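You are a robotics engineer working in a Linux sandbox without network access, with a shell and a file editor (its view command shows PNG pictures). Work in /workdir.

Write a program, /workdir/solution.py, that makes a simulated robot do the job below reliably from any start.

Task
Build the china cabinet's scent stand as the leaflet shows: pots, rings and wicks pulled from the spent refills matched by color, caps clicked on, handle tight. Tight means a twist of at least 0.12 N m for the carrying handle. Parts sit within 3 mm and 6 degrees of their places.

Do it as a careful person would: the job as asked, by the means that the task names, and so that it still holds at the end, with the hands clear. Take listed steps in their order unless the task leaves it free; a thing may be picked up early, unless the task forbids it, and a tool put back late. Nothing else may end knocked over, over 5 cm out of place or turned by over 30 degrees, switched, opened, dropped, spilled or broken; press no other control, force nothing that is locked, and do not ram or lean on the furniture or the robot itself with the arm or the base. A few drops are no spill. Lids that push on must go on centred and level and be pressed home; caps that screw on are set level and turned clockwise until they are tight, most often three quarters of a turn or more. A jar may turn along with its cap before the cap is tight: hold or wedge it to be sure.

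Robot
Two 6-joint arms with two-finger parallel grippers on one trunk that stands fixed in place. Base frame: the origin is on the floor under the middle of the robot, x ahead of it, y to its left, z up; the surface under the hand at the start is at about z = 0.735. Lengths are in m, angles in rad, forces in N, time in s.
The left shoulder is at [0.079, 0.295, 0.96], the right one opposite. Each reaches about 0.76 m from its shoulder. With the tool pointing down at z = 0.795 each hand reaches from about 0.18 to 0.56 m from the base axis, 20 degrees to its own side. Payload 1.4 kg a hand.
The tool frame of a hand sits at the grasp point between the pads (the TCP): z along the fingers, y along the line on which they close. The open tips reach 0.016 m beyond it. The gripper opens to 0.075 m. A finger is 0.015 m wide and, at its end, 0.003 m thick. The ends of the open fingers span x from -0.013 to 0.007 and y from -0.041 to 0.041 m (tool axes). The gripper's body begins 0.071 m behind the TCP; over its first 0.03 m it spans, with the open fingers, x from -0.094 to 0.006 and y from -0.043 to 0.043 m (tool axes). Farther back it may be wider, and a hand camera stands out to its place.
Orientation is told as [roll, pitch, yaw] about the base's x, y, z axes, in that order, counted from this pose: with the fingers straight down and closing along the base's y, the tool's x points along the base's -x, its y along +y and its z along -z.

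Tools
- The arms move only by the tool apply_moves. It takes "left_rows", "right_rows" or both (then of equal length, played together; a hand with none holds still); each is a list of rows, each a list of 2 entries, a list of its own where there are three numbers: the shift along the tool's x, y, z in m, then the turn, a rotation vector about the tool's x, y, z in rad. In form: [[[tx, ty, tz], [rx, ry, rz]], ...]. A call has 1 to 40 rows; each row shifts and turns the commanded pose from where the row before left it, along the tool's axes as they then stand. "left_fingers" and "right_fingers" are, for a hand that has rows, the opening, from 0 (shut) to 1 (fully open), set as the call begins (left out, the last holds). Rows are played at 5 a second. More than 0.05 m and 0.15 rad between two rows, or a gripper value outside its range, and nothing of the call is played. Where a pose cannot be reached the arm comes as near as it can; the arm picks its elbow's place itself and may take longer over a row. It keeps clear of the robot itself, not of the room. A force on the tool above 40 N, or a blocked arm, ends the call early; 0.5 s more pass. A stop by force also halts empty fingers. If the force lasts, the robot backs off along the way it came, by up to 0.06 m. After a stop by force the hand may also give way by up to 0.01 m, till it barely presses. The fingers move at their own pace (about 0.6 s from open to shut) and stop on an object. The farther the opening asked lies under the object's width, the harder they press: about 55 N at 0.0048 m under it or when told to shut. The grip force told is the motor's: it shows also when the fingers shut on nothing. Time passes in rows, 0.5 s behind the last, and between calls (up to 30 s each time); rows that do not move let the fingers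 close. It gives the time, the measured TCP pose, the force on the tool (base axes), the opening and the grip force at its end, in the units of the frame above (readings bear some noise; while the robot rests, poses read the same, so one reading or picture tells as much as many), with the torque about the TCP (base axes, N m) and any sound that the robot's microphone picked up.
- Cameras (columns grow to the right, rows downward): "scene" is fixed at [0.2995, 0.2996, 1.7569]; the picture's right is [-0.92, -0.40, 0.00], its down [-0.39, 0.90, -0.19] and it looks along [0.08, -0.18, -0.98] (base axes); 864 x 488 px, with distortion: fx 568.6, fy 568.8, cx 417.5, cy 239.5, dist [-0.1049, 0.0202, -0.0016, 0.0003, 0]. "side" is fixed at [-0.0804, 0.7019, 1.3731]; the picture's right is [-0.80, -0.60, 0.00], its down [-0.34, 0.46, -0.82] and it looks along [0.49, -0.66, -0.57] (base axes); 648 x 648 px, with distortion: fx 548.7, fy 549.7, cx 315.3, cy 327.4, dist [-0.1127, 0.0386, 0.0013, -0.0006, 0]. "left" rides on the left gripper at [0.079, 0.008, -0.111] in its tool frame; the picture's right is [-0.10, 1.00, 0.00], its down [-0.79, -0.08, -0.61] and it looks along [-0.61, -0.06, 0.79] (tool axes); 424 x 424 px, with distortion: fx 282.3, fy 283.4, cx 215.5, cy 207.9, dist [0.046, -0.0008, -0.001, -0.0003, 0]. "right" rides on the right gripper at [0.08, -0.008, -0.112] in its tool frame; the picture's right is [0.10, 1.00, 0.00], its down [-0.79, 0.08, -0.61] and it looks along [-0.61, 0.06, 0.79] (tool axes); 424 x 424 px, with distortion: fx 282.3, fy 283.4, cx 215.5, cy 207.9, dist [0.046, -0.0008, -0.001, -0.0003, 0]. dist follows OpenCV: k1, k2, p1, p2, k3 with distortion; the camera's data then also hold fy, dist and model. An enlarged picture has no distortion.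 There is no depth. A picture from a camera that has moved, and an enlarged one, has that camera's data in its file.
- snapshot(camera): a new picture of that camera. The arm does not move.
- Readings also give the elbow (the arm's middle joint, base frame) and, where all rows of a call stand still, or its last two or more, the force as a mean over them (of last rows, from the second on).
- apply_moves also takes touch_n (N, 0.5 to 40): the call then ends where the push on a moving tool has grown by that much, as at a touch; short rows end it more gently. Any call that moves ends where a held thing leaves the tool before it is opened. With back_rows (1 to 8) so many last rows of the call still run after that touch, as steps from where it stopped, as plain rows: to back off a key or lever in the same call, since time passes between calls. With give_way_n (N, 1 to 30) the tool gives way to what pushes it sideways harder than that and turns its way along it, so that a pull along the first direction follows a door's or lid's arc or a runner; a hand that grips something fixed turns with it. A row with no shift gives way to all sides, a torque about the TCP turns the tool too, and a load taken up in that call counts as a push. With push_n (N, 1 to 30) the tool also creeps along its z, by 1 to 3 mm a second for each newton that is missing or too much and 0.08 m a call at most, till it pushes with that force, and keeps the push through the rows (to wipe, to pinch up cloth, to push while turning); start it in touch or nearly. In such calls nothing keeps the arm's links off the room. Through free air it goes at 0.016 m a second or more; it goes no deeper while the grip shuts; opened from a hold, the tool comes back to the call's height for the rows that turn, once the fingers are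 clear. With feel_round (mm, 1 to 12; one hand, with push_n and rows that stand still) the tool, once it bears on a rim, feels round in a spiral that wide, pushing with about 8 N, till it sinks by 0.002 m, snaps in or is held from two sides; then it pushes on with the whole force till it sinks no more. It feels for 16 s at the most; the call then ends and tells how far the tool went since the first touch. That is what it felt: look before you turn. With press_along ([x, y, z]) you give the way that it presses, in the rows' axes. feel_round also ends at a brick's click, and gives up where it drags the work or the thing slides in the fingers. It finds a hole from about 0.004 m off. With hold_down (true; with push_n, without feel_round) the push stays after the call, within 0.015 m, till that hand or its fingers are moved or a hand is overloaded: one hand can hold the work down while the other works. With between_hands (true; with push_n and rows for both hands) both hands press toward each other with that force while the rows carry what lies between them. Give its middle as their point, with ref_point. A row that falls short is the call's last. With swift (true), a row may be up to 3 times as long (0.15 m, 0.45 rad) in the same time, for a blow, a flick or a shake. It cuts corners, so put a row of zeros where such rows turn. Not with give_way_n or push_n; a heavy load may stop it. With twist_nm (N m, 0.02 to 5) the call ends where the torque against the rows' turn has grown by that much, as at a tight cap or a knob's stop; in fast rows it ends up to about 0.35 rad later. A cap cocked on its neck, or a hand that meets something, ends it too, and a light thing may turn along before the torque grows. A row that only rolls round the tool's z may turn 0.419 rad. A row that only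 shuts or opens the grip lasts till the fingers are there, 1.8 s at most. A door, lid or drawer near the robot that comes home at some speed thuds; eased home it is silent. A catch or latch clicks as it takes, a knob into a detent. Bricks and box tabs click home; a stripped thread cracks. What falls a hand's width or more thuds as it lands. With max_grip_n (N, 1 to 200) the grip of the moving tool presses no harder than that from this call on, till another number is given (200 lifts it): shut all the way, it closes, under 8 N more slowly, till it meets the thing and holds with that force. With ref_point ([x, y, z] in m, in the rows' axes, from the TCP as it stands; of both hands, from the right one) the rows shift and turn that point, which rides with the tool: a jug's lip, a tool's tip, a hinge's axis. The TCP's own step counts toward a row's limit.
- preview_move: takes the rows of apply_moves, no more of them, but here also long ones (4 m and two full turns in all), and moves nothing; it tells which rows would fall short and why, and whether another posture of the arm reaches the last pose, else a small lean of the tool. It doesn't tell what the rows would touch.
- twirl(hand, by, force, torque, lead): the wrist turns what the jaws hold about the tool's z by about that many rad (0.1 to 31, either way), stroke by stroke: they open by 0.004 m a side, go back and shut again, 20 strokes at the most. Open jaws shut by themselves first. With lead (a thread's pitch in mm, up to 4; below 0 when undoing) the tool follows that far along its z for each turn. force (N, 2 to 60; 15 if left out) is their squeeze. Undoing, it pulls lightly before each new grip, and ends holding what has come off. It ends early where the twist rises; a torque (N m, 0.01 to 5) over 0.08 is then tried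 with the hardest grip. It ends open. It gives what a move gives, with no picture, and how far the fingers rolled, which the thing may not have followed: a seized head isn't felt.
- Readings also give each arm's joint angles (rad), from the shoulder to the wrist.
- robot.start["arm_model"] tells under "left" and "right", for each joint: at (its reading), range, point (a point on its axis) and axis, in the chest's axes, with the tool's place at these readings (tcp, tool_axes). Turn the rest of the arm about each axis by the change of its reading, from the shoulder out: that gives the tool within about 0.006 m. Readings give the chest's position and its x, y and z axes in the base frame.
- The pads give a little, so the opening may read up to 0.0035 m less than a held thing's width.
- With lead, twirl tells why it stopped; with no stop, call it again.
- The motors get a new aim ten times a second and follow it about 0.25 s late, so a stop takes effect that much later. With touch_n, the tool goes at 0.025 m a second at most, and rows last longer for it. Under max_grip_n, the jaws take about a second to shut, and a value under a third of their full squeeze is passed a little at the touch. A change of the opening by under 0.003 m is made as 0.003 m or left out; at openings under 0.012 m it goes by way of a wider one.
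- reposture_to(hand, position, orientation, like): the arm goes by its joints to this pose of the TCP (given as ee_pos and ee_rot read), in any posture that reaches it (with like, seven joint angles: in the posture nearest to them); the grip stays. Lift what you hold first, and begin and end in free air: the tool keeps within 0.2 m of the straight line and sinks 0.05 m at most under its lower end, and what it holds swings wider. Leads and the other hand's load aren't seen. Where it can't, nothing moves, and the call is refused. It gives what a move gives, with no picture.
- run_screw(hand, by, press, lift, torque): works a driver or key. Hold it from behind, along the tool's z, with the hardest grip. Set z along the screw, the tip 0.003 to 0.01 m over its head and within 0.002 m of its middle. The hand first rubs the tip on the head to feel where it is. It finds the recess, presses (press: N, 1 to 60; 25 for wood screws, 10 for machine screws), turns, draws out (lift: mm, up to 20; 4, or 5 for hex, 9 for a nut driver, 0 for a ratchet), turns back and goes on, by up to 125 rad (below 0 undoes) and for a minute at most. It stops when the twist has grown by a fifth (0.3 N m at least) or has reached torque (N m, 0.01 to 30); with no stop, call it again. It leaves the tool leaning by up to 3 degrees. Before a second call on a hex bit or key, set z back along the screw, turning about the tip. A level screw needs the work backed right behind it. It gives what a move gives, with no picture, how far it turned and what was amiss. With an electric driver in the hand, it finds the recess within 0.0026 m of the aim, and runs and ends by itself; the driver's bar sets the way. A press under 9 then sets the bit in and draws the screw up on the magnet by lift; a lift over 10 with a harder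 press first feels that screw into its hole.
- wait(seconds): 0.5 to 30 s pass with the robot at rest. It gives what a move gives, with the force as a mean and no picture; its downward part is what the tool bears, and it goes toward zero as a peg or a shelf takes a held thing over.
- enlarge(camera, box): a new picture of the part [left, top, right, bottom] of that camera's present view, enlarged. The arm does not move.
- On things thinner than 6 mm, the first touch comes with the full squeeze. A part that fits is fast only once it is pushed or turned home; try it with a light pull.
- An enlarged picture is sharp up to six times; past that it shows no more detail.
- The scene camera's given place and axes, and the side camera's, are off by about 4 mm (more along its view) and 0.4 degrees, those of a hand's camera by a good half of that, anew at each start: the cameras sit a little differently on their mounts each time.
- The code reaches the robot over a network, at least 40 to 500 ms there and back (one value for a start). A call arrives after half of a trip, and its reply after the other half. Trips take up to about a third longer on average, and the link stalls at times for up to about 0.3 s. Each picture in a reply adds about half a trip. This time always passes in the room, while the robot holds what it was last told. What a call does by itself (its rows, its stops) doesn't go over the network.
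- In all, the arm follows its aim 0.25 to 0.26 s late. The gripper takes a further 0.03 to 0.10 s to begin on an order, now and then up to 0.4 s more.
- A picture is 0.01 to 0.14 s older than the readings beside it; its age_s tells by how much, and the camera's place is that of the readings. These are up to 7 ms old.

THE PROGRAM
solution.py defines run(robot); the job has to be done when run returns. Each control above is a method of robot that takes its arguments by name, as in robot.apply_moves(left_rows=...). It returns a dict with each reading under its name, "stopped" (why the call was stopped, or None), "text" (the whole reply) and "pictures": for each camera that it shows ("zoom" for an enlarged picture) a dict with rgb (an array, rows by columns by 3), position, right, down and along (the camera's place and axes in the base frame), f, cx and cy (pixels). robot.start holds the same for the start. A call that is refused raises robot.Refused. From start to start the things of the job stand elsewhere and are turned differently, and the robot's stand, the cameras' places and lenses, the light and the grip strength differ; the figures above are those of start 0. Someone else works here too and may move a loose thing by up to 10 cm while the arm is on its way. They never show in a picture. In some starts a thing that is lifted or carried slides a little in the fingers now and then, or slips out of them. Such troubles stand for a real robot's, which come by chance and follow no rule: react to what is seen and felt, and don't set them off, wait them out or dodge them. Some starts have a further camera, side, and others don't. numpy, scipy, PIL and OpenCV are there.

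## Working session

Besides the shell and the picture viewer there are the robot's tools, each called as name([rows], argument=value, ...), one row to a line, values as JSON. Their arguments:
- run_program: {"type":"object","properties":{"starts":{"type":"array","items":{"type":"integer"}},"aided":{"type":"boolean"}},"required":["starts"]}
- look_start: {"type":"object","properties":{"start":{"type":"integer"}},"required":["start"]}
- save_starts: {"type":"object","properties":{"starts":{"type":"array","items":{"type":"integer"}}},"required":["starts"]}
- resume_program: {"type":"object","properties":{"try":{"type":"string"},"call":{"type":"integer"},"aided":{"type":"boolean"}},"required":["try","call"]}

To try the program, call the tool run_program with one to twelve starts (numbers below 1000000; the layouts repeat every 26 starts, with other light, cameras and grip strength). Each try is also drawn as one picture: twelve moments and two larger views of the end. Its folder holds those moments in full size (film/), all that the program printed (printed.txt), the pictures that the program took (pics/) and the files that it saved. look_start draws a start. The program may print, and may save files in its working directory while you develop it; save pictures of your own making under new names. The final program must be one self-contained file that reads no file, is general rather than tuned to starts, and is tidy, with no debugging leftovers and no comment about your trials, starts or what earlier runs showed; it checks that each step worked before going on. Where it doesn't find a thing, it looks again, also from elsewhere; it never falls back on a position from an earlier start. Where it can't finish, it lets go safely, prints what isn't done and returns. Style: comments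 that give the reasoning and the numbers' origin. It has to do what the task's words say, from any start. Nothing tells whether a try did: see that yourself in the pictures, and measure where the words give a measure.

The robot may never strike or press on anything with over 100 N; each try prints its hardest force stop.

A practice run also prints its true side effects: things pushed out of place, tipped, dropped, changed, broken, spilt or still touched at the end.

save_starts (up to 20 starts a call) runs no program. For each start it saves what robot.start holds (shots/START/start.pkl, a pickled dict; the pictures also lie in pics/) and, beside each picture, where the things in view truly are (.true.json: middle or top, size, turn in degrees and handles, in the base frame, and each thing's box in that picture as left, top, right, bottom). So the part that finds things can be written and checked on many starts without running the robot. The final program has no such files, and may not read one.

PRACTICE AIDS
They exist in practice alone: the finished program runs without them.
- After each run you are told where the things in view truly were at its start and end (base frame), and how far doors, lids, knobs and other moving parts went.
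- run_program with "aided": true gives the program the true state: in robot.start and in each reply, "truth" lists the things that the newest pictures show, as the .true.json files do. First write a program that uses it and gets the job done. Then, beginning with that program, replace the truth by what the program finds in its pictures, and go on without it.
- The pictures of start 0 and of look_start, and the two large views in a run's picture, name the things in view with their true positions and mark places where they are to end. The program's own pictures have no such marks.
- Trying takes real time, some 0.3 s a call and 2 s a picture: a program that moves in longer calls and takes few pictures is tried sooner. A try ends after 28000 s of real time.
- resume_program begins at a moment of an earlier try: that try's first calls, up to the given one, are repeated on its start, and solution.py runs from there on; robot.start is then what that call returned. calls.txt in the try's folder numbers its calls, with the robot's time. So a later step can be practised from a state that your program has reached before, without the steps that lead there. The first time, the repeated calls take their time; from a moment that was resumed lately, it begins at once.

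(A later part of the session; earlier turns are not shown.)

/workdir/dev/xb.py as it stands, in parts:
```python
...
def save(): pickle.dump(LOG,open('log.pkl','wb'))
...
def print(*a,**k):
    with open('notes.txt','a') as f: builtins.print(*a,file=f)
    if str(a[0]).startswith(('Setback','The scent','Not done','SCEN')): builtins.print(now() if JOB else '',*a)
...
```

run_program(starts=[260,261,262,263,264,265,266,267,268,269,270,271])

```text
start 260: the program ran to its end; ended at 1295 s after 832 calls; force stops 0; side effects: none; picture: runs/044_start260/film.png
truly, at the start (base frame, m): yellow scent pot middle [0.294, -0.001, 0.773], turned -42.0 degrees; yellow wick middle [0.365, 0.382, 0.788], turned -99.0 degrees; purple scent pot middle [0.35, 0.292, 0.773], turned -90.0 degrees; purple wick middle [0.365, -0.088, 0.788], turned -93.0 degrees; red scent pot middle [0.404, 0.016, 0.773], turned -54.0 degrees; red wick middle [0.44, 0.477, 0.788], turned -87.0 degrees; green scent pot middle [0.417, 0.305, 0.773], turned 102.0 degrees; green wick middle [0.44, -0.183, 0.788], turned -81.0 degrees; pierced cap middle [0.497, 0.281, 0.759], turned 100.0 degrees; pierced cap middle [0.505, -0.007, 0.759], turned -8.0 degrees; pierced cap middle [0.541, 0.37, 0.759], turned -106.0 degrees; pierced cap middle [0.476, -0.076, 0.759], turned 26.0 degrees; carrying handle middle [0.565, 0.147, 0.808], turned 0.0 degrees; lilac refill bottle middle [0.365, -0.088, 0.773], turned -93.0 degrees; lemon refill bottle middle [0.365, 0.382, 0.773], turned -99.0 degrees; marble scent stand middle [0.43, 0.147, 0.758], turned -90.0 degrees
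truly, at the end (base frame, m): yellow scent pot middle [0.474, 0.189, 0.789], turned -7.0 degrees; yellow wick middle [0.473, 0.19, 0.807], turned -117.0 degrees; purple scent pot middle [0.473, 0.103, 0.789], turned -114.0 degrees; purple wick middle [0.474, 0.104, 0.807], turned -70.0 degrees; red scent pot middle [0.387, 0.19, 0.789], turned -43.0 degrees; red wick middle [0.386, 0.191, 0.807], turned -130.0 degrees; green scent pot middle [0.388, 0.104, 0.789], turned 66.0 degrees; green wick middle [0.387, 0.103, 0.807], turned -54.0 degrees; pierced cap middle [0.474, 0.189, 0.832], turned 78.0 degrees; pierced cap middle [0.388, 0.104, 0.832], turned 174.0 degrees; pierced cap middle [0.387, 0.19, 0.832], turned -6.0 degrees; pierced cap middle [0.473, 0.103, 0.832], turned 53.0 degrees; carrying handle middle [0.43, 0.147, 0.827], turned 30.0 degrees; lemon refill bottle middle [0.364, 0.381, 0.773], turned -98.0 degrees; cherry refill bottle middle [0.443, 0.476, 0.773], turned -87.0 degrees; pine refill bottle middle [0.446, -0.18, 0.773], turned -84.0 degrees
Setback: the cap is not where it was.
The scent stand is built.

start 261: the program ran to its end; ended at 1202 s after 836 calls; force stops 0; side effects: none; picture: runs/044_start261/film.png
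truly, at the start (base frame, m): yellow scent pot middle [0.33, -0.066, 0.773], turned 96.0 degrees; yellow wick middle [0.365, 0.332, 0.788], turned -99.0 degrees; purple scent pot middle [0.315, 0.22, 0.773], turned -9.0 degrees; purple wick middle [0.365, -0.138, 0.788], turned -93.0 degrees; red scent pot middle [0.481, -0.059, 0.773], turned -56.0 degrees; red wick middle [0.44, 0.427, 0.788], turned -87.0 degrees; green scent pot middle [0.41, 0.246, 0.773], turned 2.0 degrees; green wick middle [0.44, -0.233, 0.788], turned -81.0 degrees; pierced cap middle [0.524, 0.226, 0.759], turned 46.0 degrees; pierced cap middle [0.573, 0.023, 0.759], turned -27.0 degrees; pierced cap middle [0.496, 0.289, 0.759], turned 0.0 degrees; pierced cap middle [0.574, -0.09, 0.759], turned 27.0 degrees; carrying handle middle [0.565, 0.097, 0.808], turned 0.0 degrees; lilac refill bottle middle [0.365, -0.138, 0.773], turned -93.0 degrees; marble scent stand middle [0.43, 0.097, 0.758], turned -90.0 degrees; lemon refill bottle middle [0.365, 0.332, 0.773], turned -99.0 degrees
truly, at the end (base frame, m): yellow scent pot middle [0.474, 0.139, 0.789], turned 119.0 degrees; yellow wick middle [0.473, 0.141, 0.807], turned -136.0 degrees; purple scent pot middle [0.474, 0.053, 0.789], turned -34.0 degrees; purple wick middle [0.473, 0.053, 0.807], turned -56.0 degrees; red scent pot middle [0.387, 0.139, 0.789], turned -43.0 degrees; red wick middle [0.387, 0.138, 0.807], turned -126.0 degrees; green scent pot middle [0.388, 0.054, 0.789], turned -21.0 degrees; green wick middle [0.389, 0.054, 0.807], turned -48.0 degrees; pierced cap middle [0.474, 0.053, 0.832], turned 150.0 degrees; pierced cap middle [0.388, 0.054, 0.832], turned -174.0 degrees; pierced cap middle [0.474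, 0.139, 0.832], turned 179.0 degrees; pierced cap middle [0.387, 0.139, 0.832], turned 36.0 degrees; carrying handle middle [0.489, 0.107, 0.767], turned 52.0 degrees; lemon refill bottle middle [0.364, 0.332, 0.773], turned -99.0 degrees; cherry refill bottle middle [0.441, 0.425, 0.773], turned -89.0 degrees; pine refill bottle middle [0.44, -0.231, 0.773], turned -82.0 degrees
Setback: the left arm stopped: stopped in row 4 (left hand): the held thing left the tool; the commanded pose is now the measured one.
Setback: the handle is out of reach.
Setback: the handle is out of reach.
Setback: the handle is out of reach.
Setback: the handle is out of reach.
Setback: the handle is out of reach.
Setback: the handle is out of reach.
Setback: the handle is out of reach.
Setback: the handle is out of reach.
Setback: the handle is out of reach.
Setback: the handle is out of reach.
Setback: the handle is out of reach.
Setback: the handle is out of reach.
Setback: the handle is out of reach.
Setback: the handle is out of reach.
Setback: the handle is out of reach.
Not done: handle

start 262: the program ran to its end; ended at 1256 s after 788 calls; force stops 0; side effects: none; picture: runs/044_start262/film.png
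truly, at the start (base frame, m): yellow scent pot middle [0.372, -0.186, 0.773], turned -166.0 degrees; yellow wick middle [0.365, 0.182, 0.788], turned -99.0 degrees; purple scent pot middle [0.358, 0.083, 0.773], turned 73.0 degrees; purple wick middle [0.365, -0.288, 0.788], turned -93.0 degrees; red scent pot middle [0.435, -0.198, 0.773], turned -90.0 degrees; red wick middle [0.44, 0.277, 0.788], turned -87.0 degrees; green scent pot middle [0.438, 0.073, 0.773], turned -18.0 degrees; green wick middle [0.44, -0.383, 0.788], turned -81.0 degrees; pierced cap middle [0.47, 0.136, 0.759], turned -96.0 degrees; pierced cap middle [0.635, -0.127, 0.751], turned 95.0 degrees; pierced cap middle [0.576, 0.176, 0.759], turned -105.0 degrees; pierced cap middle [0.596, -0.265, 0.759], turned 174.0 degrees; carrying handle middle [0.565, -0.053, 0.808], turned 0.0 degrees; cherry refill bottle middle [0.44, 0.277, 0.773], turned -87.0 degrees; lilac refill bottle middle [0.365, -0.288, 0.773], turned -93.0 degrees; lemon refill bottle middle [0.365, 0.182, 0.773], turned -99.0 degrees
truly, at the end (base frame, m): yellow scent pot middle [0.474, -0.01, 0.789], turned -154.0 degrees; yellow wick middle [0.473, -0.01, 0.807], turned -104.0 degrees; purple scent pot middle [0.473, -0.096, 0.789], turned 48.0 degrees; purple wick middle [0.471, -0.096, 0.807], turned -70.0 degrees; red scent pot middle [0.387, -0.009, 0.789], turned -54.0 degrees; red wick middle [0.387, -0.01, 0.807], turned -132.0 degrees; green scent pot middle [0.388, -0.096, 0.789], turned -31.0 degrees; green wick middle [0.388, -0.096, 0.807], turned -30.0 degrees; pierced cap middle [0.474, -0.01, 0.832], turned 167.0 degrees; pierced cap middle [0.388, -0.096, 0.832], turned -60.0 degrees; pierced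 cap middle [0.473, -0.096, 0.832], turned -54.0 degrees; pierced cap middle [0.387, -0.009, 0.832], turned -12.0 degrees; carrying handle middle [0.43, -0.053, 0.827], turned 54.0 degrees; lilac refill bottle middle [0.364, -0.29, 0.773], turned -101.0 degrees; pine refill bottle middle [0.439, -0.381, 0.773], turned -84.0 degrees; cherry refill bottle middle [0.442, 0.277, 0.773], turned -87.0 degrees
The scent stand is built.

start 263: the program ran to its end; ended at 1333 s after 882 calls; force stops 0; side effects: none; picture: runs/044_start263/film.png
truly, at the start (base frame, m): yellow scent pot middle [0.302, -0.106, 0.773], turned 21.0 degrees; yellow wick middle [0.365, 0.282, 0.788], turned -99.0 degrees; purple scent pot middle [0.334, 0.217, 0.773], turned 163.0 degrees; purple wick middle [0.365, -0.188, 0.788], turned -93.0 degrees; red scent pot middle [0.416, -0.08, 0.773], turned -4.0 degrees; red wick middle [0.44, 0.377, 0.788], turned -87.0 degrees; green scent pot middle [0.412, 0.165, 0.773], turned -172.0 degrees; green wick middle [0.44, -0.283, 0.788], turned -81.0 degrees; pierced cap middle [0.578, 0.201, 0.759], turned -76.0 degrees; pierced cap middle [0.54, -0.054, 0.759], turned 157.0 degrees; pierced cap middle [0.489, 0.239, 0.759], turned -86.0 degrees; pierced cap middle [0.579, -0.19, 0.759], turned 61.0 degrees; carrying handle middle [0.565, 0.047, 0.808], turned 0.0 degrees; lilac refill bottle middle [0.365, -0.188, 0.773], turned -93.0 degrees; cherry refill bottle middle [0.44, 0.377, 0.773], turned -87.0 degrees; lemon refill bottle middle [0.365, 0.282, 0.773], turned -99.0 degrees
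truly, at the end (base frame, m): yellow scent pot middle [0.479, 0.09, 0.789], turned 55.0 degrees; yellow wick middle [0.479, 0.09, 0.807], turned -125.0 degrees; purple scent pot middle [0.473, 0.005, 0.789], turned 137.0 degrees; purple wick middle [0.473, 0.004, 0.807], turned -86.0 degrees; red scent pot middle [0.392, 0.095, 0.789], turned 17.0 degrees; red wick middle [0.393, 0.095, 0.807], turned -140.0 degrees; green scent pot middle [0.388, 0.008, 0.789], turned 171.0 degrees; green wick middle [0.388, 0.008, 0.807], turned -37.0 degrees; pierced cap middle [0.473, 0.005, 0.832], turned 177.0 degrees; pierced cap middle [0.388, 0.008, 0.832], turned -153.0 degrees; pierced cap middle [0.479, 0.09, 0.832], turned 159.0 degrees; pierced cap middle [0.392, 0.095, 0.832], turned -171.0 degrees; carrying handle middle [0.433, 0.05, 0.827], turned 22.0 degrees; lemon refill bottle middle [0.367, 0.282, 0.773], turned -102.0 degrees; cherry refill bottle middle [0.441, 0.375, 0.773], turned -89.0 degrees; pine refill bottle middle [0.44, -0.282, 0.773], turned -72.0 degrees
Setback: the green pot is not where it was.
The scent stand is built.

start 264: the program ran to its end; ended at 1234 s after 713 calls; force stops 0; side effects: none; picture: runs/044_start264/film.png
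truly, at the start (base frame, m): yellow scent pot middle [0.347, -0.167, 0.773], turned -90.0 degrees; yellow wick middle [0.365, 0.232, 0.788], turned -99.0 degrees; purple scent pot middle [0.35, 0.142, 0.773], turned -90.0 degrees; purple wick middle [0.365, -0.238, 0.788], turned -93.0 degrees; red scent pot middle [0.498, -0.141, 0.773], turned -35.0 degrees; red wick middle [0.44, 0.327, 0.788], turned -87.0 degrees; green scent pot middle [0.475, 0.125, 0.773], turned 172.0 degrees; green wick middle [0.44, -0.333, 0.788], turned -81.0 degrees; pierced cap middle [0.545, 0.127, 0.764], turned 0.0 degrees; pierced cap middle [0.561, -0.058, 0.759], turned -113.0 degrees; pierced cap middle [0.645, 0.126, 0.751], turned -42.0 degrees; pierced cap middle [0.524, -0.216, 0.759], turned -69.0 degrees; carrying handle middle [0.565, -0.003, 0.808], turned 0.0 degrees; lemon refill bottle middle [0.365, 0.232, 0.773], turned -99.0 degrees; lilac refill bottle middle [0.365, -0.238, 0.773], turned -93.0 degrees; marble scent stand middle [0.43, -0.003, 0.758], turned -90.0 degrees
truly, at the end (base frame, m): yellow scent pot middle [0.474, 0.039, 0.789], turned -61.0 degrees; yellow wick middle [0.473, 0.04, 0.807], turned -130.0 degrees; purple scent pot middle [0.473, -0.046, 0.789], turned -114.0 degrees; purple wick middle [0.473, -0.046, 0.807], turned -80.0 degrees; red scent pot middle [0.387, 0.04, 0.789], turned -11.0 degrees; red wick middle [0.387, 0.04, 0.807], turned -115.0 degrees; green scent pot middle [0.388, -0.046, 0.789], turned 148.0 degrees; green wick middle [0.387, -0.047, 0.807], turned -40.0 degrees; pierced cap middle [0.474, 0.039, 0.832], turned -12.0 degrees; pierced cap middle [0.387, 0.04, 0.832], turned -54.0 degrees; pierced cap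 middle [0.388, -0.046, 0.832], turned -78.0 degrees; pierced cap middle [0.473, -0.046, 0.832], turned -126.0 degrees; carrying handle middle [0.43, -0.003, 0.827], turned 32.0 degrees; lilac refill bottle middle [0.364, -0.238, 0.773], turned -96.0 degrees; pine refill bottle middle [0.439, -0.332, 0.773], turned -72.0 degrees; lemon refill bottle middle [0.365, 0.231, 0.773], turned -99.0 degrees
Setback: the cap is not where it was.
The scent stand is built.

start 265: the program ran to its end; ended at 1207 s after 796 calls; force stops 0; side effects: none; picture: runs/044_start265/film.png
truly, at the start (base frame, m): yellow scent pot middle [0.368, -0.119, 0.773], turned 162.0 degrees; yellow wick middle [0.365, 0.282, 0.788], turned -99.0 degrees; purple scent pot middle [0.337, 0.189, 0.773], turned 101.0 degrees; purple wick middle [0.365, -0.188, 0.788], turned -93.0 degrees; red scent pot middle [0.473, -0.069, 0.773], turned -84.0 degrees; red wick middle [0.44, 0.377, 0.788], turned -87.0 degrees; green scent pot middle [0.434, 0.17, 0.773], turned 146.0 degrees; green wick middle [0.44, -0.283, 0.788], turned -81.0 degrees; pierced cap middle [0.497, 0.189, 0.759], turned 103.0 degrees; pierced cap middle [0.606, -0.034, 0.759], turned 100.0 degrees; pierced cap middle [0.58, 0.276, 0.759], turned 156.0 degrees; pierced cap middle [0.552, -0.176, 0.759], turned -153.0 degrees; carrying handle middle [0.565, 0.047, 0.808], turned 0.0 degrees; lilac refill bottle middle [0.365, -0.188, 0.773], turned -93.0 degrees; cherry refill bottle middle [0.44, 0.377, 0.773], turned -87.0 degrees; pine refill bottle middle [0.44, -0.283, 0.773], turned -81.0 degrees
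truly, at the end (base frame, m): yellow scent pot middle [0.475, 0.087, 0.789], turned -175.0 degrees; yellow wick middle [0.476, 0.088, 0.807], turned -130.0 degrees; purple scent pot middle [0.471, 0.002, 0.789], turned 86.0 degrees; purple wick middle [0.472, 0.002, 0.807], turned -65.0 degrees; red scent pot middle [0.389, 0.091, 0.789], turned -87.0 degrees; red wick middle [0.389, 0.091, 0.807], turned -138.0 degrees; green scent pot middle [0.385, 0.004, 0.789], turned 131.0 degrees; green wick middle [0.385, 0.004, 0.807], turned -33.0 degrees; pierced cap middle [0.475, 0.087, 0.832], turned 160.0 degrees; pierced cap middle [0.385, 0.004, 0.832], turned 172.0 degrees; pierced cap middle [0.389, 0.091, 0.832], turned 51.0 degrees; pierced cap middle [0.471, 0.002, 0.832], turned 82.0 degrees; carrying handle middle [0.429, 0.046, 0.827], turned 21.0 degrees; lemon refill bottle middle [0.366, 0.284, 0.773], turned -101.0 degrees; cherry refill bottle middle [0.44, 0.379, 0.773], turned -88.0 degrees; pine refill bottle middle [0.443, -0.283, 0.773], turned -78.0 degrees
Setback: the yellow pot is not where it was.
The scent stand is built.

start 266: the program ran to its end; ended at 1222 s after 727 calls; force stops 0; side effects: none; picture: runs/044_start266/film.png
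truly, at the start (base frame, m): yellow scent pot middle [0.35, -0.048, 0.773], turned -90.0 degrees; yellow wick middle [0.365, 0.332, 0.788], turned -99.0 degrees; purple scent pot middle [0.39, 0.245, 0.773], turned -166.0 degrees; purple wick middle [0.365, -0.138, 0.788], turned -93.0 degrees; red scent pot middle [0.419, -0.048, 0.773], turned -139.0 degrees; red wick middle [0.44, 0.427, 0.788], turned -87.0 degrees; green scent pot middle [0.48, 0.233, 0.773], turned 30.0 degrees; green wick middle [0.44, -0.233, 0.788], turned -81.0 degrees; pierced cap middle [0.545, 0.227, 0.764], turned 0.0 degrees; pierced cap middle [0.563, -0.051, 0.759], turned 91.0 degrees; pierced cap middle [0.588, 0.303, 0.759], turned 159.0 degrees; pierced cap middle [0.56, -0.184, 0.759], turned -1.0 degrees; carrying handle middle [0.565, 0.097, 0.808], turned 0.0 degrees; lilac refill bottle middle [0.365, -0.138, 0.773], turned -93.0 degrees; lemon refill bottle middle [0.365, 0.332, 0.773], turned -99.0 degrees; marble scent stand middle [0.43, 0.097, 0.758], turned -90.0 degrees
truly, at the end (base frame, m): yellow scent pot middle [0.474, 0.141, 0.789], turned -62.0 degrees; yellow wick middle [0.474, 0.14, 0.807], turned -124.0 degrees; purple scent pot middle [0.474, 0.054, 0.789], turned 170.0 degrees; purple wick middle [0.474, 0.054, 0.807], turned -66.0 degrees; red scent pot middle [0.388, 0.139, 0.789], turned -128.0 degrees; red wick middle [0.388, 0.139, 0.807], turned -135.0 degrees; green scent pot middle [0.388, 0.054, 0.789], turned -6.0 degrees; green wick middle [0.388, 0.053, 0.807], turned -40.0 degrees; pierced cap middle [0.474, 0.141, 0.832], turned -12.0 degrees; pierced cap middle [0.388, 0.054, 0.832], turned 0.0 degrees; pierced cap middle [0.388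, 0.139, 0.832], turned 72.0 degrees; pierced cap middle [0.474, 0.054, 0.832], turned 42.0 degrees; carrying handle middle [0.43, 0.097, 0.827], turned 26.0 degrees; lemon refill bottle middle [0.368, 0.333, 0.773], turned -99.0 degrees; cherry refill bottle middle [0.442, 0.428, 0.773], turned -87.0 degrees; pine refill bottle middle [0.442, -0.229, 0.773], turned -82.0 degrees
The scent stand is built.

start 267: the program ran to its end; ended at 1206 s after 766 calls; force stops 0; side effects: none; picture: runs/044_start267/film.png
truly, at the start (base frame, m): yellow scent pot middle [0.315, -0.011, 0.773], turned 31.0 degrees; yellow wick middle [0.365, 0.382, 0.788], turned -99.0 degrees; purple scent pot middle [0.33, 0.305, 0.773], turned -142.0 degrees; purple wick middle [0.365, -0.088, 0.788], turned -93.0 degrees; red scent pot middle [0.493, 0.027, 0.773], turned 48.0 degrees; red wick middle [0.44, 0.477, 0.788], turned -87.0 degrees; green scent pot middle [0.461, 0.294, 0.773], turned -13.0 degrees; green wick middle [0.44, -0.183, 0.788], turned -81.0 degrees; pierced cap middle [0.605, 0.332, 0.759], turned 93.0 degrees; pierced cap middle [0.553, 0.099, 0.759], turned 170.0 degrees; pierced cap middle [0.516, 0.349, 0.759], turned 180.0 degrees; pierced cap middle [0.651, -0.002, 0.751], turned 61.0 degrees; carrying handle middle [0.565, 0.147, 0.808], turned 0.0 degrees; lilac refill bottle middle [0.365, -0.088, 0.773], turned -93.0 degrees; lemon refill bottle middle [0.365, 0.382, 0.773], turned -99.0 degrees; cherry refill bottle middle [0.44, 0.477, 0.773], turned -87.0 degrees
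truly, at the end (base frame, m): yellow scent pot middle [0.473, 0.19, 0.789], turned 68.0 degrees; yellow wick middle [0.474, 0.191, 0.807], turned -124.0 degrees; purple scent pot middle [0.474, 0.104, 0.789], turned -178.0 degrees; purple wick middle [0.473, 0.104, 0.807], turned -68.0 degrees; red scent pot middle [0.388, 0.19, 0.789], turned 72.0 degrees; red wick middle [0.388, 0.189, 0.807], turned -124.0 degrees; green scent pot middle [0.388, 0.104, 0.789], turned -48.0 degrees; green wick middle [0.388, 0.104, 0.807], turned -46.0 degrees; pierced cap middle [0.388, 0.19, 0.832], turned 162.0 degrees; pierced cap middle [0.474, 0.104, 0.832], turned 150.0 degrees; pierced cap middle [0.473, 0.19, 0.832], turned -12.0 degrees; pierced cap middle [0.388, 0.104, 0.832], turned -138.0 degrees; carrying handle middle [0.43, 0.147, 0.827], turned 31.0 degrees; lemon refill bottle middle [0.366, 0.382, 0.773], turned -100.0 degrees; cherry refill bottle middle [0.442, 0.477, 0.773], turned -88.0 degrees; pine refill bottle middle [0.442, -0.181, 0.773], turned -81.0 degrees
Setback: the cap is not where it was.
The scent stand is built.

start 268: the program ran to its end; ended at 1510 s after 848 calls; force stops 0; side effects: none; picture: runs/044_start268/film.png
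truly, at the start (base frame, m): yellow scent pot middle [0.328, -0.089, 0.773], turned -45.0 degrees; yellow wick middle [0.365, 0.282, 0.788], turned -99.0 degrees; purple scent pot middle [0.35, 0.192, 0.773], turned -90.0 degrees; purple wick middle [0.365, -0.188, 0.788], turned -93.0 degrees; red scent pot middle [0.435, -0.098, 0.773], turned -90.0 degrees; red wick middle [0.44, 0.377, 0.788], turned -87.0 degrees; green scent pot middle [0.451, 0.227, 0.773], turned 115.0 degrees; green wick middle [0.44, -0.283, 0.788], turned -81.0 degrees; pierced cap middle [0.597, 0.194, 0.759], turned -6.0 degrees; pierced cap middle [0.492, -0.067, 0.759], turned 7.0 degrees; pierced cap middle [0.6, 0.292, 0.759], turned -30.0 degrees; pierced cap middle [0.565, -0.213, 0.759], turned -39.0 degrees; carrying handle middle [0.565, 0.047, 0.808], turned 0.0 degrees; lilac refill bottle middle [0.365, -0.188, 0.773], turned -93.0 degrees; lemon refill bottle middle [0.365, 0.282, 0.773], turned -99.0 degrees; pine refill bottle middle [0.44, -0.283, 0.773], turned -81.0 degrees
truly, at the end (base frame, m): yellow scent pot middle [0.474, 0.088, 0.789], turned -11.0 degrees; yellow wick middle [0.473, 0.088, 0.807], turned -159.0 degrees; purple scent pot middle [0.472, 0.001, 0.789], turned -104.0 degrees; purple wick middle [0.473, 0.002, 0.807], turned -106.0 degrees; red scent pot middle [0.388, 0.09, 0.789], turned -44.0 degrees; red wick middle [0.388, 0.089, 0.807], turned -147.0 degrees; green scent pot middle [0.387, 0.004, 0.789], turned 78.0 degrees; green wick middle [0.386, 0.004, 0.807], turned -23.0 degrees; pierced cap middle [0.387, 0.004, 0.832], turned 113.0 degrees; pierced cap middle [0.474, 0.088, 0.832], turned -115.0 degrees; pierced cap middle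 [0.388, 0.09, 0.832], turned 124.0 degrees; pierced cap middle [0.472, 0.001, 0.832], turned -139.0 degrees; carrying handle middle [0.43, 0.046, 0.827], turned 27.0 degrees; lemon refill bottle middle [0.366, 0.283, 0.773], turned -105.0 degrees; cherry refill bottle middle [0.443, 0.377, 0.773], turned -93.0 degrees; pine refill bottle middle [0.443, -0.283, 0.773], turned -71.0 degrees
The scent stand is built.

start 269: the program ran to its end; ended at 1315 s after 854 calls; force stops 0; side effects: none; picture: runs/044_start269/film.png
truly, at the start (base frame, m): yellow scent pot middle [0.419, -0.113, 0.773], turned -37.0 degrees; yellow wick middle [0.415, 0.282, 0.788], turned -99.0 degrees; purple scent pot middle [0.427, 0.177, 0.773], turned -93.0 degrees; purple wick middle [0.415, -0.188, 0.788], turned -93.0 degrees; red scent pot middle [0.485, -0.098, 0.773], turned -90.0 degrees; red wick middle [0.49, 0.377, 0.788], turned -87.0 degrees; green scent pot middle [0.509, 0.204, 0.773], turned -136.0 degrees; green wick middle [0.49, -0.283, 0.788], turned -81.0 degrees; pierced cap middle [0.718, 0.242, 0.751], turned 35.0 degrees; pierced cap middle [0.727, -0.058, 0.751], turned -149.0 degrees; pierced cap middle [0.634, 0.291, 0.759], turned 170.0 degrees; pierced cap middle [0.642, -0.149, 0.759], turned -154.0 degrees; carrying handle middle [0.615, 0.047, 0.808], turned 0.0 degrees; lemon refill bottle middle [0.415, 0.282, 0.773], turned -99.0 degrees; cherry refill bottle middle [0.49, 0.377, 0.773], turned -87.0 degrees; pine refill bottle middle [0.49, -0.283, 0.773], turned -81.0 degrees
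truly, at the end (base frame, m): yellow scent pot middle [0.524, 0.09, 0.789], turned -37.0 degrees; yellow wick middle [0.523, 0.091, 0.807], turned -128.0 degrees; purple scent pot middle [0.524, 0.003, 0.789], turned -105.0 degrees; purple wick middle [0.523, 0.003, 0.807], turned -79.0 degrees; red scent pot middle [0.437, 0.09, 0.789], turned -66.0 degrees; red wick middle [0.437, 0.091, 0.807], turned -126.0 degrees; green scent pot middle [0.438, 0.004, 0.789], turned -160.0 degrees; green wick middle [0.437, 0.004, 0.807], turned -34.0 degrees; pierced cap middle [0.437, 0.09, 0.832], turned -144.0 degrees; pierced cap middle [0.438, 0.004, 0.832], turned 102.0 degrees; pierced cap middle [0.524, 0.09, 0.832], turned 144.0 degrees; pierced cap middle [0.524, 0.003, 0.832], turned -90.0 degrees; carrying handle middle [0.48, 0.047, 0.827], turned 24.0 degrees; lemon refill bottle middle [0.415, 0.283, 0.773], turned -101.0 degrees; cherry refill bottle middle [0.491, 0.377, 0.773], turned -89.0 degrees; lilac refill bottle middle [0.415, -0.189, 0.773], turned -92.0 degrees
Setback: the cap is not where it was.
The scent stand is built.

start 270: the program ran to its end; ended at 1212 s after 825 calls; force stops 0; side effects: none; picture: runs/044_start270/film.png
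truly, at the start (base frame, m): yellow scent pot middle [0.312, 0.01, 0.773], turned 127.0 degrees; yellow wick middle [0.365, 0.382, 0.788], turned -99.0 degrees; purple scent pot middle [0.318, 0.276, 0.773], turned 119.0 degrees; purple wick middle [0.365, -0.088, 0.788], turned -93.0 degrees; red scent pot middle [0.464, 0.019, 0.773], turned -58.0 degrees; red wick middle [0.44, 0.477, 0.788], turned -87.0 degrees; green scent pot middle [0.464, 0.272, 0.773], turned 92.0 degrees; green wick middle [0.44, -0.183, 0.788], turned -81.0 degrees; pierced cap middle [0.572, 0.286, 0.759], turned -166.0 degrees; pierced cap middle [0.631, 0.061, 0.751], turned 18.0 degrees; pierced cap middle [0.643, 0.362, 0.751], turned 7.0 degrees; pierced cap middle [0.505, -0.069, 0.759], turned -54.0 degrees; carrying handle middle [0.565, 0.147, 0.808], turned 0.0 degrees; lilac refill bottle middle [0.365, -0.088, 0.773], turned -93.0 degrees; lemon refill bottle middle [0.365, 0.382, 0.773], turned -99.0 degrees; pine refill bottle middle [0.44, -0.183, 0.773], turned -81.0 degrees
truly, at the end (base frame, m): yellow scent pot middle [0.474, 0.19, 0.789], turned 154.0 degrees; yellow wick middle [0.475, 0.191, 0.807], turned -125.0 degrees; purple scent pot middle [0.474, 0.104, 0.789], turned 84.0 degrees; purple wick middle [0.474, 0.104, 0.807], turned -67.0 degrees; red scent pot middle [0.387, 0.19, 0.789], turned -33.0 degrees; red wick middle [0.387, 0.189, 0.807], turned -122.0 degrees; green scent pot middle [0.388, 0.104, 0.789], turned 56.0 degrees; green wick middle [0.388, 0.103, 0.807], turned -36.0 degrees; pierced cap middle [0.474, 0.104, 0.832], turned 114.0 degrees; pierced cap middle [0.388, 0.104, 0.832], turned 138.0 degrees; pierced cap middle [0.387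, 0.19, 0.832], turned -54.0 degrees; pierced cap middle [0.474, 0.19, 0.832], turned -126.0 degrees; carrying handle middle [0.43, 0.147, 0.827], turned 31.0 degrees; lemon refill bottle middle [0.368, 0.382, 0.773], turned -99.0 degrees; cherry refill bottle middle [0.442, 0.477, 0.773], turned -85.0 degrees; pine refill bottle middle [0.439, -0.182, 0.773], turned -82.0 degrees
The scent stand is built.

start 271: the program ran to its end; ended at 1270 s after 716 calls; force stops 0; side effects: none; picture: runs/044_start271/film.png
truly, at the start (base frame, m): yellow scent pot middle [0.319, -0.052, 0.773], turned 56.0 degrees; yellow wick middle [0.365, 0.332, 0.788], turned -99.0 degrees; purple scent pot middle [0.363, 0.24, 0.773], turned 77.0 degrees; purple wick middle [0.365, -0.138, 0.788], turned -93.0 degrees; red scent pot middle [0.443, -0.023, 0.773], turned -30.0 degrees; red wick middle [0.44, 0.427, 0.788], turned -87.0 degrees; green scent pot middle [0.462, 0.282, 0.773], turned 43.0 degrees; green wick middle [0.44, -0.233, 0.788], turned -81.0 degrees; pierced cap middle [0.606, 0.265, 0.759], turned 45.0 degrees; pierced cap middle [0.607, -0.052, 0.759], turned 38.0 degrees; pierced cap middle [0.601, 0.35, 0.759], turned 99.0 degrees; pierced cap middle [0.588, -0.11, 0.759], turned 159.0 degrees; carrying handle middle [0.565, 0.097, 0.808], turned 0.0 degrees; lilac refill bottle middle [0.365, -0.138, 0.773], turned -93.0 degrees; lemon refill bottle middle [0.365, 0.332, 0.773], turned -99.0 degrees; pine refill bottle middle [0.44, -0.233, 0.773], turned -81.0 degrees
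truly, at the end (base frame, m): yellow scent pot middle [0.473, 0.14, 0.789], turned 92.0 degrees; yellow wick middle [0.474, 0.14, 0.807], turned -135.0 degrees; purple scent pot middle [0.474, 0.053, 0.789], turned 53.0 degrees; purple wick middle [0.474, 0.053, 0.807], turned -59.0 degrees; red scent pot middle [0.388, 0.14, 0.789], turned -18.0 degrees; red wick middle [0.388, 0.139, 0.807], turned -136.0 degrees; green scent pot middle [0.387, 0.054, 0.789], turned 7.0 degrees; green wick middle [0.387, 0.054, 0.807], turned -47.0 degrees; pierced cap middle [0.474, 0.053, 0.832], turned 72.0 degrees; pierced cap middle [0.387, 0.054, 0.832], turned 72.0 degrees; pierced cap middle [0.473, 0.14, 0.832], turned 84.0 degrees; pierced cap middle [0.388, 0.14, 0.832], turned 53.0 degrees; carrying handle middle [0.43, 0.097, 0.827], turned 37.0 degrees; lemon refill bottle middle [0.365, 0.333, 0.773], turned -98.0 degrees; cherry refill bottle middle [0.442, 0.426, 0.773], turned -87.0 degrees; pine refill bottle middle [0.441, -0.23, 0.773], turned -82.0 degrees
The scent stand is built.
```

View /workdir/runs/044_start261/film.png

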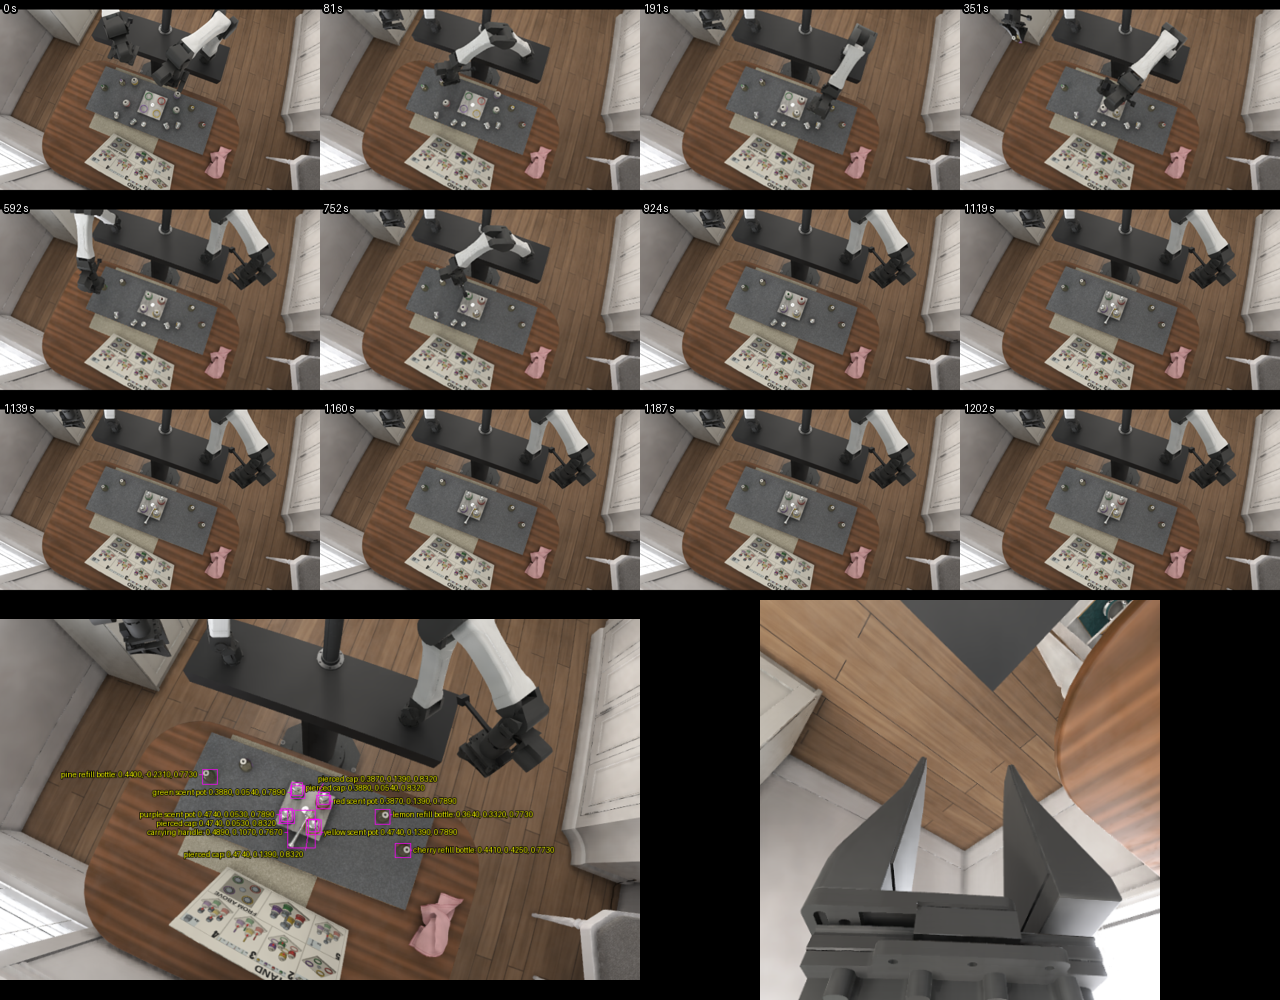

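```bash
cd /workdir && ls runs/044_start261 runs/044_start261/film && grep -n "left the tool" runs/044_start261/calls.txt | cut -c1-300; wc -l runs/044_start261/calls.txt; ls runs/044_start261/pics | tail -5; cat dev/xb.py | head -80; cat dev/e36.py; cat dev/mkres.py
```

```text
runs/044_start261:
calls.txt
film
film.png
pics
printed.txt
solution.py

runs/044_start261/film:
00_0s.png
01_81s.png
02_191s.png
03_351s.png
04_592s.png
05_752s.png
06_924s.png
07_1119s.png
08_1139s.png
09_1160s.png
10_1187s.png
11_1202s.png
836 runs/044_start261/calls.txt
881_zoom.png
882_zoom.json
882_zoom.png
883_zoom.json
883_zoom.png

import pickle,time
np.set_printoptions(precision=4,suppress=True,linewidth=200)
LOG=[];LIMIT=[1700,9000]
SOLIDS=dict(POT=POT,BOTTLE=BOTTLE,REFILL=REFILL,WICK=WICK,CAP=CAP,HANDLE=HANDLE,STUD=STUD)
def sname(s): return [k for k,v in SOLIDS.items() if v is s][0]
class Pk(pickle.Pickler):
    def persistent_id(s,o): return sname(o) if isinstance(o,Solid) else None
class Un(pickle.Unpickler):
    def persistent_load(s,k): return SOLIDS[k]
class Proxy:
    def __init__(s,robot): s.r=robot;s.n=0;s.start=robot.start;s.Refused=robot.Refused;s.last=None
    def __getattr__(s,k):
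        if k.startswith('__') or k=='r': raise AttributeError(k)
        f=getattr(s.r,k)
        def g(**kw):
            s.n+=1
            if s.n>LIMIT[0] or time.time()-T0>LIMIT[1]: raise SystemExit('dev limit')
            s.last=f(**kw);s.t=s.last.get('t',getattr(s,'t',0))
            return s.last
        return g
    def __getstate__(s): return dict(n=s.n,start=s.start,last=None)
def ckpt(name,job):
    job.arms[0].call('wait',seconds=0.5)
    with open(f'ck_{name}.pkl','wb') as f: Pk(f).dump(job)
    print('CKPT',name,'call',job.robot.n,'t',job.arms[0].reply['t'],'cpu',round(time.process_time()))
def restore(run,name,robot):
    import glob
    job=Un(open(glob.glob(f'/workdir/runs/{run}*/ck_{name}.pkl')[0],'rb')).load();job.robot.r=robot.r;job.robot.Refused=robot.Refused;return job
def PR(p): return None if p is None else (p.p.copy(),p.R.copy())
def keep(tag,view,**k):
    if view is None: return None
    LOG.append(dict(tag=tag,rgb=view.rgb,p=view.pose.p,R=view.pose.R,f=view.f,c=view.centre,dist=view.dist,**k));return view
def save(): pickle.dump(LOG,open('log.pkl','wb'))
def find(r,name): return [t for t in r['truth'] if name in t['name']]
def tr(robot,*names,cam='side'):
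    r=robot.snapshot(camera=cam);return [(t['name'][:12],t['centre'],t['tilt'],t['yaw']) for name in names for t in find(r,name)]
def st(a,tag,why=None):
    extra=[l for l in a.reply['text'].split('\n') if not l.startswith(('left_','right_','chest','t:','left joints','right joints'))]
    print(tag,'t',a.reply['t'],'lag',np.round((a.aim.p-a.read.p)*1e3,1),'F',np.round(a.force,1),'T',a.torque,'w',a.width,a.reply[a.name+'_gripper_force'],'|',' ; '.join(extra)[:400])
def ball(P,r): return np.array(P)+r*np.vstack([EYE,-EYE])
def fixed_zoom(robot,cam,P,rad,tag):
    v=View(robot.start['pictures'][cam]);P=np.array(P);r=robot.enlarge(camera=cam,box=v.box_round(ball(P,rad),60));return keep(tag,View(r['pictures']['zoom']),truth=r.get('truth'))
def jl(a,tag=''):
    LOG.append(dict(tag='joint',name=a.name,note=tag,qa=inverse(a.base,a.aim),q=a.q,F=a.force,T=a.torque,base=a.base,read=PR(a.read),aim=PR(a.aim)))
run_job=run
def run(robot):
    import sys,types,os
    m=types.ModuleType(Proxy.__module__);m.__dict__.update(globals());sys.modules[Proxy.__module__]=m
    try: main(Proxy(robot))
    finally: save()
# ---- hooks of the job
import io,types
class Sk(pickle.Pickler):
    def persistent_id(s,o):
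        if isinstance(o,Solid): return sname(o)
        if isinstance(o,(Proxy,types.MethodType,partial,Clues)) or isinstance(o,types.FunctionType) and '<locals>' in o.__qualname__: return 'none'
        return None
    def reducer_override(s,o):
        if isinstance(o,View):
            d={k:v for k,v in o.__dict__.items() if k not in('rgb','smooth')};return (View.__new__,(View,),d) if 0 else (mkobj,('View',d))
        if isinstance(o,Arm): return (mkobj,('Arm',{}),{k:v for k,v in o.__dict__.items() if k!='reply'})
        return NotImplemented
def mkobj(n,d):
    c=globals()[n];o=c.__new__(c);o.__dict__.update(d);return o
def dumps(*o):
    f=io.BytesIO();Sk(f).dump(o);return f.getvalue()
def snap(eyes,arm,*more): return dumps(eyes,arm,*more)
T0=time.time();JOB=[]
def now():
    j=JOB[0];return f"[{j.robot.n:4d} t{getattr(j.robot,'t',0):5.0f} r{time.time()-T0:5.0f} c{time.process_time():4.0f}]"
KIND={'pot':'pot','refill':'wick','empty refill':'refill','wick':'wick','cap':'cap','handle':'handle'}
def truth_of(thing,pose=None,T=None):
    T=T if T is not None else (JOB[0].robot.last or {}).get('truth') or []
    pose=pose or thing.pose
    c=pose(UP*(0.045 if thing.solid is REFILL else thing.solid.height/2))
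    T=[t for t in T if KIND[thing.solid.name] in t['name']]
    if not T: return 'no truth'
    t=min(T,key=lambda t:norm(t['centre']-c))
    return f"est-true {np.round((c-t['centre'])*1e3,1)} tilt {np.arccos(np.clip(pose.z[2],-1,1))/DEG:.1f}/{t['tilt']} yaw {np.arctan2(pose.z[1],pose.z[0])/DEG:.0f}/{t['yaw']}"
import os,glob
def scenario(tag,n):
    for i in range(999):
        try: os.mkdir(f'/workdir/tmp/{tag}_{i}');return i%n
        except FileExistsError: pass
def restored(robot):
    class U2(pickle.Unpickler):
        def persistent_load(s,k): return SOLIDS.get(k)
        def find_class(s,m,n):
            if n in globals() and not m.startswith(('numpy','builtins','copyreg','collections','scipy')): return globals()[n]
            return super().find_class(m,n)
    C=pickle.load(open('/workdir/tmp/resumes.pkl','rb'))
    key=min(C,key=lambda k:abs(C[k][0]-robot.start['t']));print('SCEN from',key,C[key][0],robot.start['t'])
    eyes,=U2(io.BytesIO(C[key][1])).load()
    job=Job.__new__(Job);job.arms=eyes.arms;job.room=eyes.room;job.eyes=eyes;job.robot=robot;JOB[:]=[job]
    eyes.robot=robot;job.room.refuted=[];job.stale=True;job.trying=job.seat=None
    for a in job.arms: a.robot=robot
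    job.arms[0].call('wait',seconds=.5)
    return job
def inject(solid,shares):
    follow=Arm.follow;shares=list(shares)
    def faulty(arm,way,pace=1.0):
        if arm.thing and shares and arm.thing.solid is solid and arm.other.thing is not arm.thing:
            share=shares.pop(0)
            if share is None: return follow(arm,way,pace)
            print(f'SCEN dropping {arm.thing} at {share}')
            n=max(2,min(int(share*len(way)),len(way)-4));follow(arm,way[:n],pace);thing=arm.thing;arm.thing=None
            play=arm.play;arm.play=lambda aims,**k: play(aims,0.05);follow(arm,way[n-1:n+2],1);del arm.play
            arm.thing=thing;arm.grip(0)
        follow(arm,way,pace)
    Arm.follow=faulty
def main(robot):
    global Job
    job=restored(robot);S=eval(open('/workdir/tmp/scen.txt').read())
    inject(HANDLE,S[scenario(S[0],len(S)-1)+1])
    real=Job;LIMIT[:]=[600,3000]
    class Job:
        clasp=real.clasp
        def __new__(c,r): return job
    run_job(robot)
# the last survey before the handle step of each logged run
exec(open('/workdir/dev/lg.py').read())
C={}
for d in sorted(d for p in sys.argv[1:] for d in glob.glob('/workdir/runs/'+p+'*')):
    for l in pickle.load(open(d+'/log.pkl','rb')):
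        if l['tag']=='top' and len(state(l)[0].room.built)==12:
            t=[float(x.split()[1]) for x in open(d+'/calls.txt') if x.split()[0]==str(l['n'])][0]
            C[os.path.basename(d),l['n']]=(t,l['state']);print(os.path.basename(d),l['n'],t);break
pickle.dump(C,open('/workdir/tmp/resumes.pkl','wb'))
```

```bash
cd /workdir && tail -75 runs/044_start261/calls.txt | head -5; awk '$2>1040 && $2<1130' runs/044_start261/calls.txt | cut -c1-160 | tail -60; python3 - <<'E'
from PIL import Image
import glob
fs=sorted(glob.glob('/workdir/runs/044_start261/pics/*.png'))
print([f.split('/')[-1] for f in fs[-20:]])
E
cat dev/mock.py
```

```text
762 1119.1 s enlarge
763 1119.2 s enlarge
764 1119.3 s enlarge
765 1125.6 s wait
766 1125.6 s snapshot
711 1061.1 s apply_moves
712 1061.9 s apply_moves
713 1062.7 s apply_moves
714 1063.4 s apply_moves
715 1064.6 s apply_moves
716 1065.6 s apply_moves
717 1066.6 s apply_moves
718 1067.9 s apply_moves
719 1068.9 s apply_moves
720 1070.3 s apply_moves
721 1074.5 s apply_moves
722 1074.6 s snapshot
723 1074.7 s enlarge
724 1074.8 s enlarge
725 1074.9 s enlarge
726 1075.0 s enlarge
727 1077.6 s apply_moves
728 1082.1 s apply_moves
729 1082.2 s enlarge
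730 1083.3 s apply_moves
731 1084.6 s apply_moves
732 1085.3 s apply_moves
733 1086.1 s apply_moves
734 1086.9 s apply_moves
735 1087.9 s apply_moves
736 1089.5 s apply_moves
737 1090.6 s wait
738 1091.6 s apply_moves
739 1092.8 s apply_moves
740 1094.0 s apply_moves
741 1098.5 s apply_moves
742 1098.5 s snapshot
743 1098.7 s enlarge
744 1098.8 s enlarge
745 1098.9 s enlarge
746 1099.0 s enlarge
747 1105.3 s wait
748 1105.4 s snapshot
749 1105.5 s enlarge
750 1105.6 s enlarge
751 1105.7 s enlarge
752 1105.8 s enlarge
753 1111.9 s wait
754 1112.0 s snapshot
755 1112.1 s enlarge
756 1112.2 s enlarge
757 1112.3 s enlarge
758 1112.5 s enlarge
759 1118.8 s wait
760 1118.9 s snapshot
761 1119.0 s enlarge
762 1119.1 s enlarge
763 1119.2 s enlarge
764 1119.3 s enlarge
765 1125.6 s wait
766 1125.6 s snapshot
767 1125.8 s enlarge
768 1125.9 s enlarge
769 1126.0 s enlarge
770 1126.1 s enlarge
['861_scene.png', '862_zoom.png', '863_zoom.png', '864_zoom.png', '865_zoom.png', '867_scene.png', '868_zoom.png', '869_zoom.png', '870_zoom.png', '871_zoom.png', '873_scene.png', '874_zoom.png', '875_zoom.png', '876_zoom.png', '877_zoom.png', '879_scene.png', '880_zoom.png', '881_zoom.png', '882_zoom.png', '883_zoom.png']
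"""Offline job for checking plans: the surveyed layout, perfect tracking, no physics."""
import os,sys,glob,pickle,time
sys.path.insert(0,'/workdir/dev')
exec(''.join(open(f).read() for f in sorted(glob.glob('/workdir/src/[a-g]_*.py'))))
np.set_printoptions(precision=3,suppress=True,linewidth=200)
SOLIDS=dict(POT=POT,BOTTLE=BOTTLE,REFILL=REFILL,WICK=WICK,CAP=CAP,HANDLE=HANDLE,STUD=STUD)
FIX=pickle.load(open('/workdir/dev/fix.pkl','rb'));PARTS=pickle.load(open('/workdir/dev/parts.pkl','rb'))
EV=[]
def lean_of(arm): return round(np.arccos(np.clip(-arm.pose.z[2],-1,1))/DEG)
def note(tag,*a):
    if tag=='clasp': EV.append(f"{a[1].name[0]}:{a[2].solid.name[:3]}{lean_of(a[1])}")
    if tag=='replan': EV.append('?')
    if tag=='down': EV.append('v' if a[2].upright else '_')
    if tag=='press': arm=a[1];EV.append(f"P{lean_of(arm)}/{0.2/np.abs(jacobian(arm.base,arm.q)[2]/STIFFNESS).max():.0f}N")
    if tag=='stroke' and not a[3] and a[2]<4: EV.append(f"s{a[2]/DEG:.0f}")
class Mock:
    class Refused(Exception): pass
    def __init__(s,n): s.start=pickle.load(open(f'/workdir/shots/{n}/start.pkl','rb'));s.r={k:v for k,v in s.start.items() if k!='pictures'};s.t=0;s.calls=0;s.turned=0;s.want=0
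    def apply_moves(s,**k):
        s.r.update(stopped=None,text='heard: snap' if 'snapnow' in s.__dict__ and s.__dict__.pop('snapnow') else '');s.calls+=1
        for arm in s.job.arms:
            n=arm.name;sign=-arm.side
            if n+'_fingers' in k: s.r[n+'_width']=k[n+'_fingers']*.075 or s.want
            if n+'_rows' not in k: continue
            P=arm.aim;s.t+=.7+.2*len(k[n+'_rows'])
            for p,r in k[n+'_rows']:
                assert norm(p)<=.05 and norm(r)<=.15,(p,r)
                N=P@Pose(p,turn(r));q=inverse(arm.base,N)
                if q is None or (q<Q_LOW-.1).any() or (q>Q_HIGH+.09).any(): s.r['text']='out of reach';break
                P=N
                if 'twist_nm' in k:
                    s.turned+=norm(r)
                    if s.turned>8*np.pi: s.r['stopped']='torque';break
            q=inverse(arm.base,P);s.r[n+'_ee_pos']=P.p;s.r[n+'_ee_rot']=Rotation.from_matrix(P.R@FINGERS_DOWN).as_euler('xyz')
            s.r[n+'_joint angles']=[sign*q[0],q[1],0,q[2],q[3],sign*q[4]+np.pi/2,sign*q[5]]
        return dict(s.r)
class Blind(Eyes):
    def sight_stand(s,arm): pass
    def inspect(s,arm,thing,*a): thing.found_at(thing.pose)
    def check_colour(s,*a): pass
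    def in_hand(s,arm): return True
RNG=np.random.default_rng(int(os.environ.get('SEED',0)))
class MJob(Job):
    robot=property(lambda s:s.arms[0].robot)
    def press(s,arm): s.robot.snapnow=1;return Job.press(arm)
    def survey(s):
        for a in s.arms: s.park(a)
        for t in s.room.loose:
            if getattr(t,'moved',0):
                t.moved=0;d=np.r_[RNG.normal(size=2)*3e-3,0]
                if t.upright: t.pose=Pose(flat(t.pose.p)+d+UP*MAT_Z)
                else: t.pose=lying(t.solid,flat(t.middle)+d+UP*MAT_Z,np.arctan2(t.pose.z[1],t.pose.z[0])+RNG.normal()*7*DEG,t.solid.height/2)
        s.stale=False
    def clasp(s,arm,thing,errand,least,most):
        thing.moved=1
        s.robot.want=least if most<least+.012 and RNG.random()<.7 else most;Job.clasp(arm,thing,errand,least,most)
def job_for(s):
    m=Mock(s);job=m.job=MJob(m);r=job.room;r.stand,r.mat,r.leaflet=[Pose(*p) for p in FIX[s][1]];r.missing=[];job.eyes.__class__=Blind
    for a in job.arms: a.errors[:]=0;a.grey=1;a.follow(np.linspace(a.q,a.rest,30))
    r.loose=[Thing(SOLIDS[k],Pose(p,R),c) for k,c,p,R in PARTS[s]];return job
def build(job,wicks=True):
    r=job.room
    for c in HUES:
        pot=[t for t in r.loose if t.solid is POT and t.colour==c][0];r.loose.remove(pot);pot.pose=r.ring(c);r.built.append(pot)
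        if wicks: r.built.append(Thing(WICK,r.ring(c)+UP*0.008,c));b=[t for t in r.loose if t.solid is REFILL and t.colour==c][0];b.solid=BOTTLE;b.home=b.pose
if __name__=='__main__':
    for s in map(int,sys.argv[2:]):
        job=job_for(s);EV.clear();t0=time.time()
        if sys.argv[1]=='caps': build(job)
        try:
            for i in range(90):
                if not job.advance(): break
            else: EV.append('LOOP')
        except Trouble as e: EV.append('TROUBLE '+str(e))
        print(s,f'sim {job.robot.t:.0f} calls {job.robot.calls} cpu {time.time()-t0:.0f}',' '.join(EV),flush=True)
```

```bash
cd /workdir && ls runs/044_start261/pics | grep png | awk -F_ '$1>=765 && $1<=800' | tr '\n' ' '; python3 - <<'E'
from PIL import Image
import glob
d='/workdir/runs/044_start261/pics/'
fs=sorted(glob.glob(d+'*.png'))
ims=[Image.open(f).convert('RGB') for f in fs[-4:]]
print([i.size for i in ims])
W=Image.new('RGB',(1400,800))
for k,i in enumerate(ims): W.paste(i.resize((700,400)),((k%2)*700,(k//2)*400))
W.save('/workdir/pics/m1.png')
E
```

```text
769_scene.png 770_zoom.png 771_zoom.png 772_zoom.png 773_zoom.png 776_zoom.png 789_scene.png 790_zoom.png 791_zoom.png 792_zoom.png 793_zoom.png 795_scene.png 796_zoom.png 797_zoom.png 798_zoom.png 799_zoom.png [(864, 486), (864, 486), (864, 486), (864, 486)]
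```

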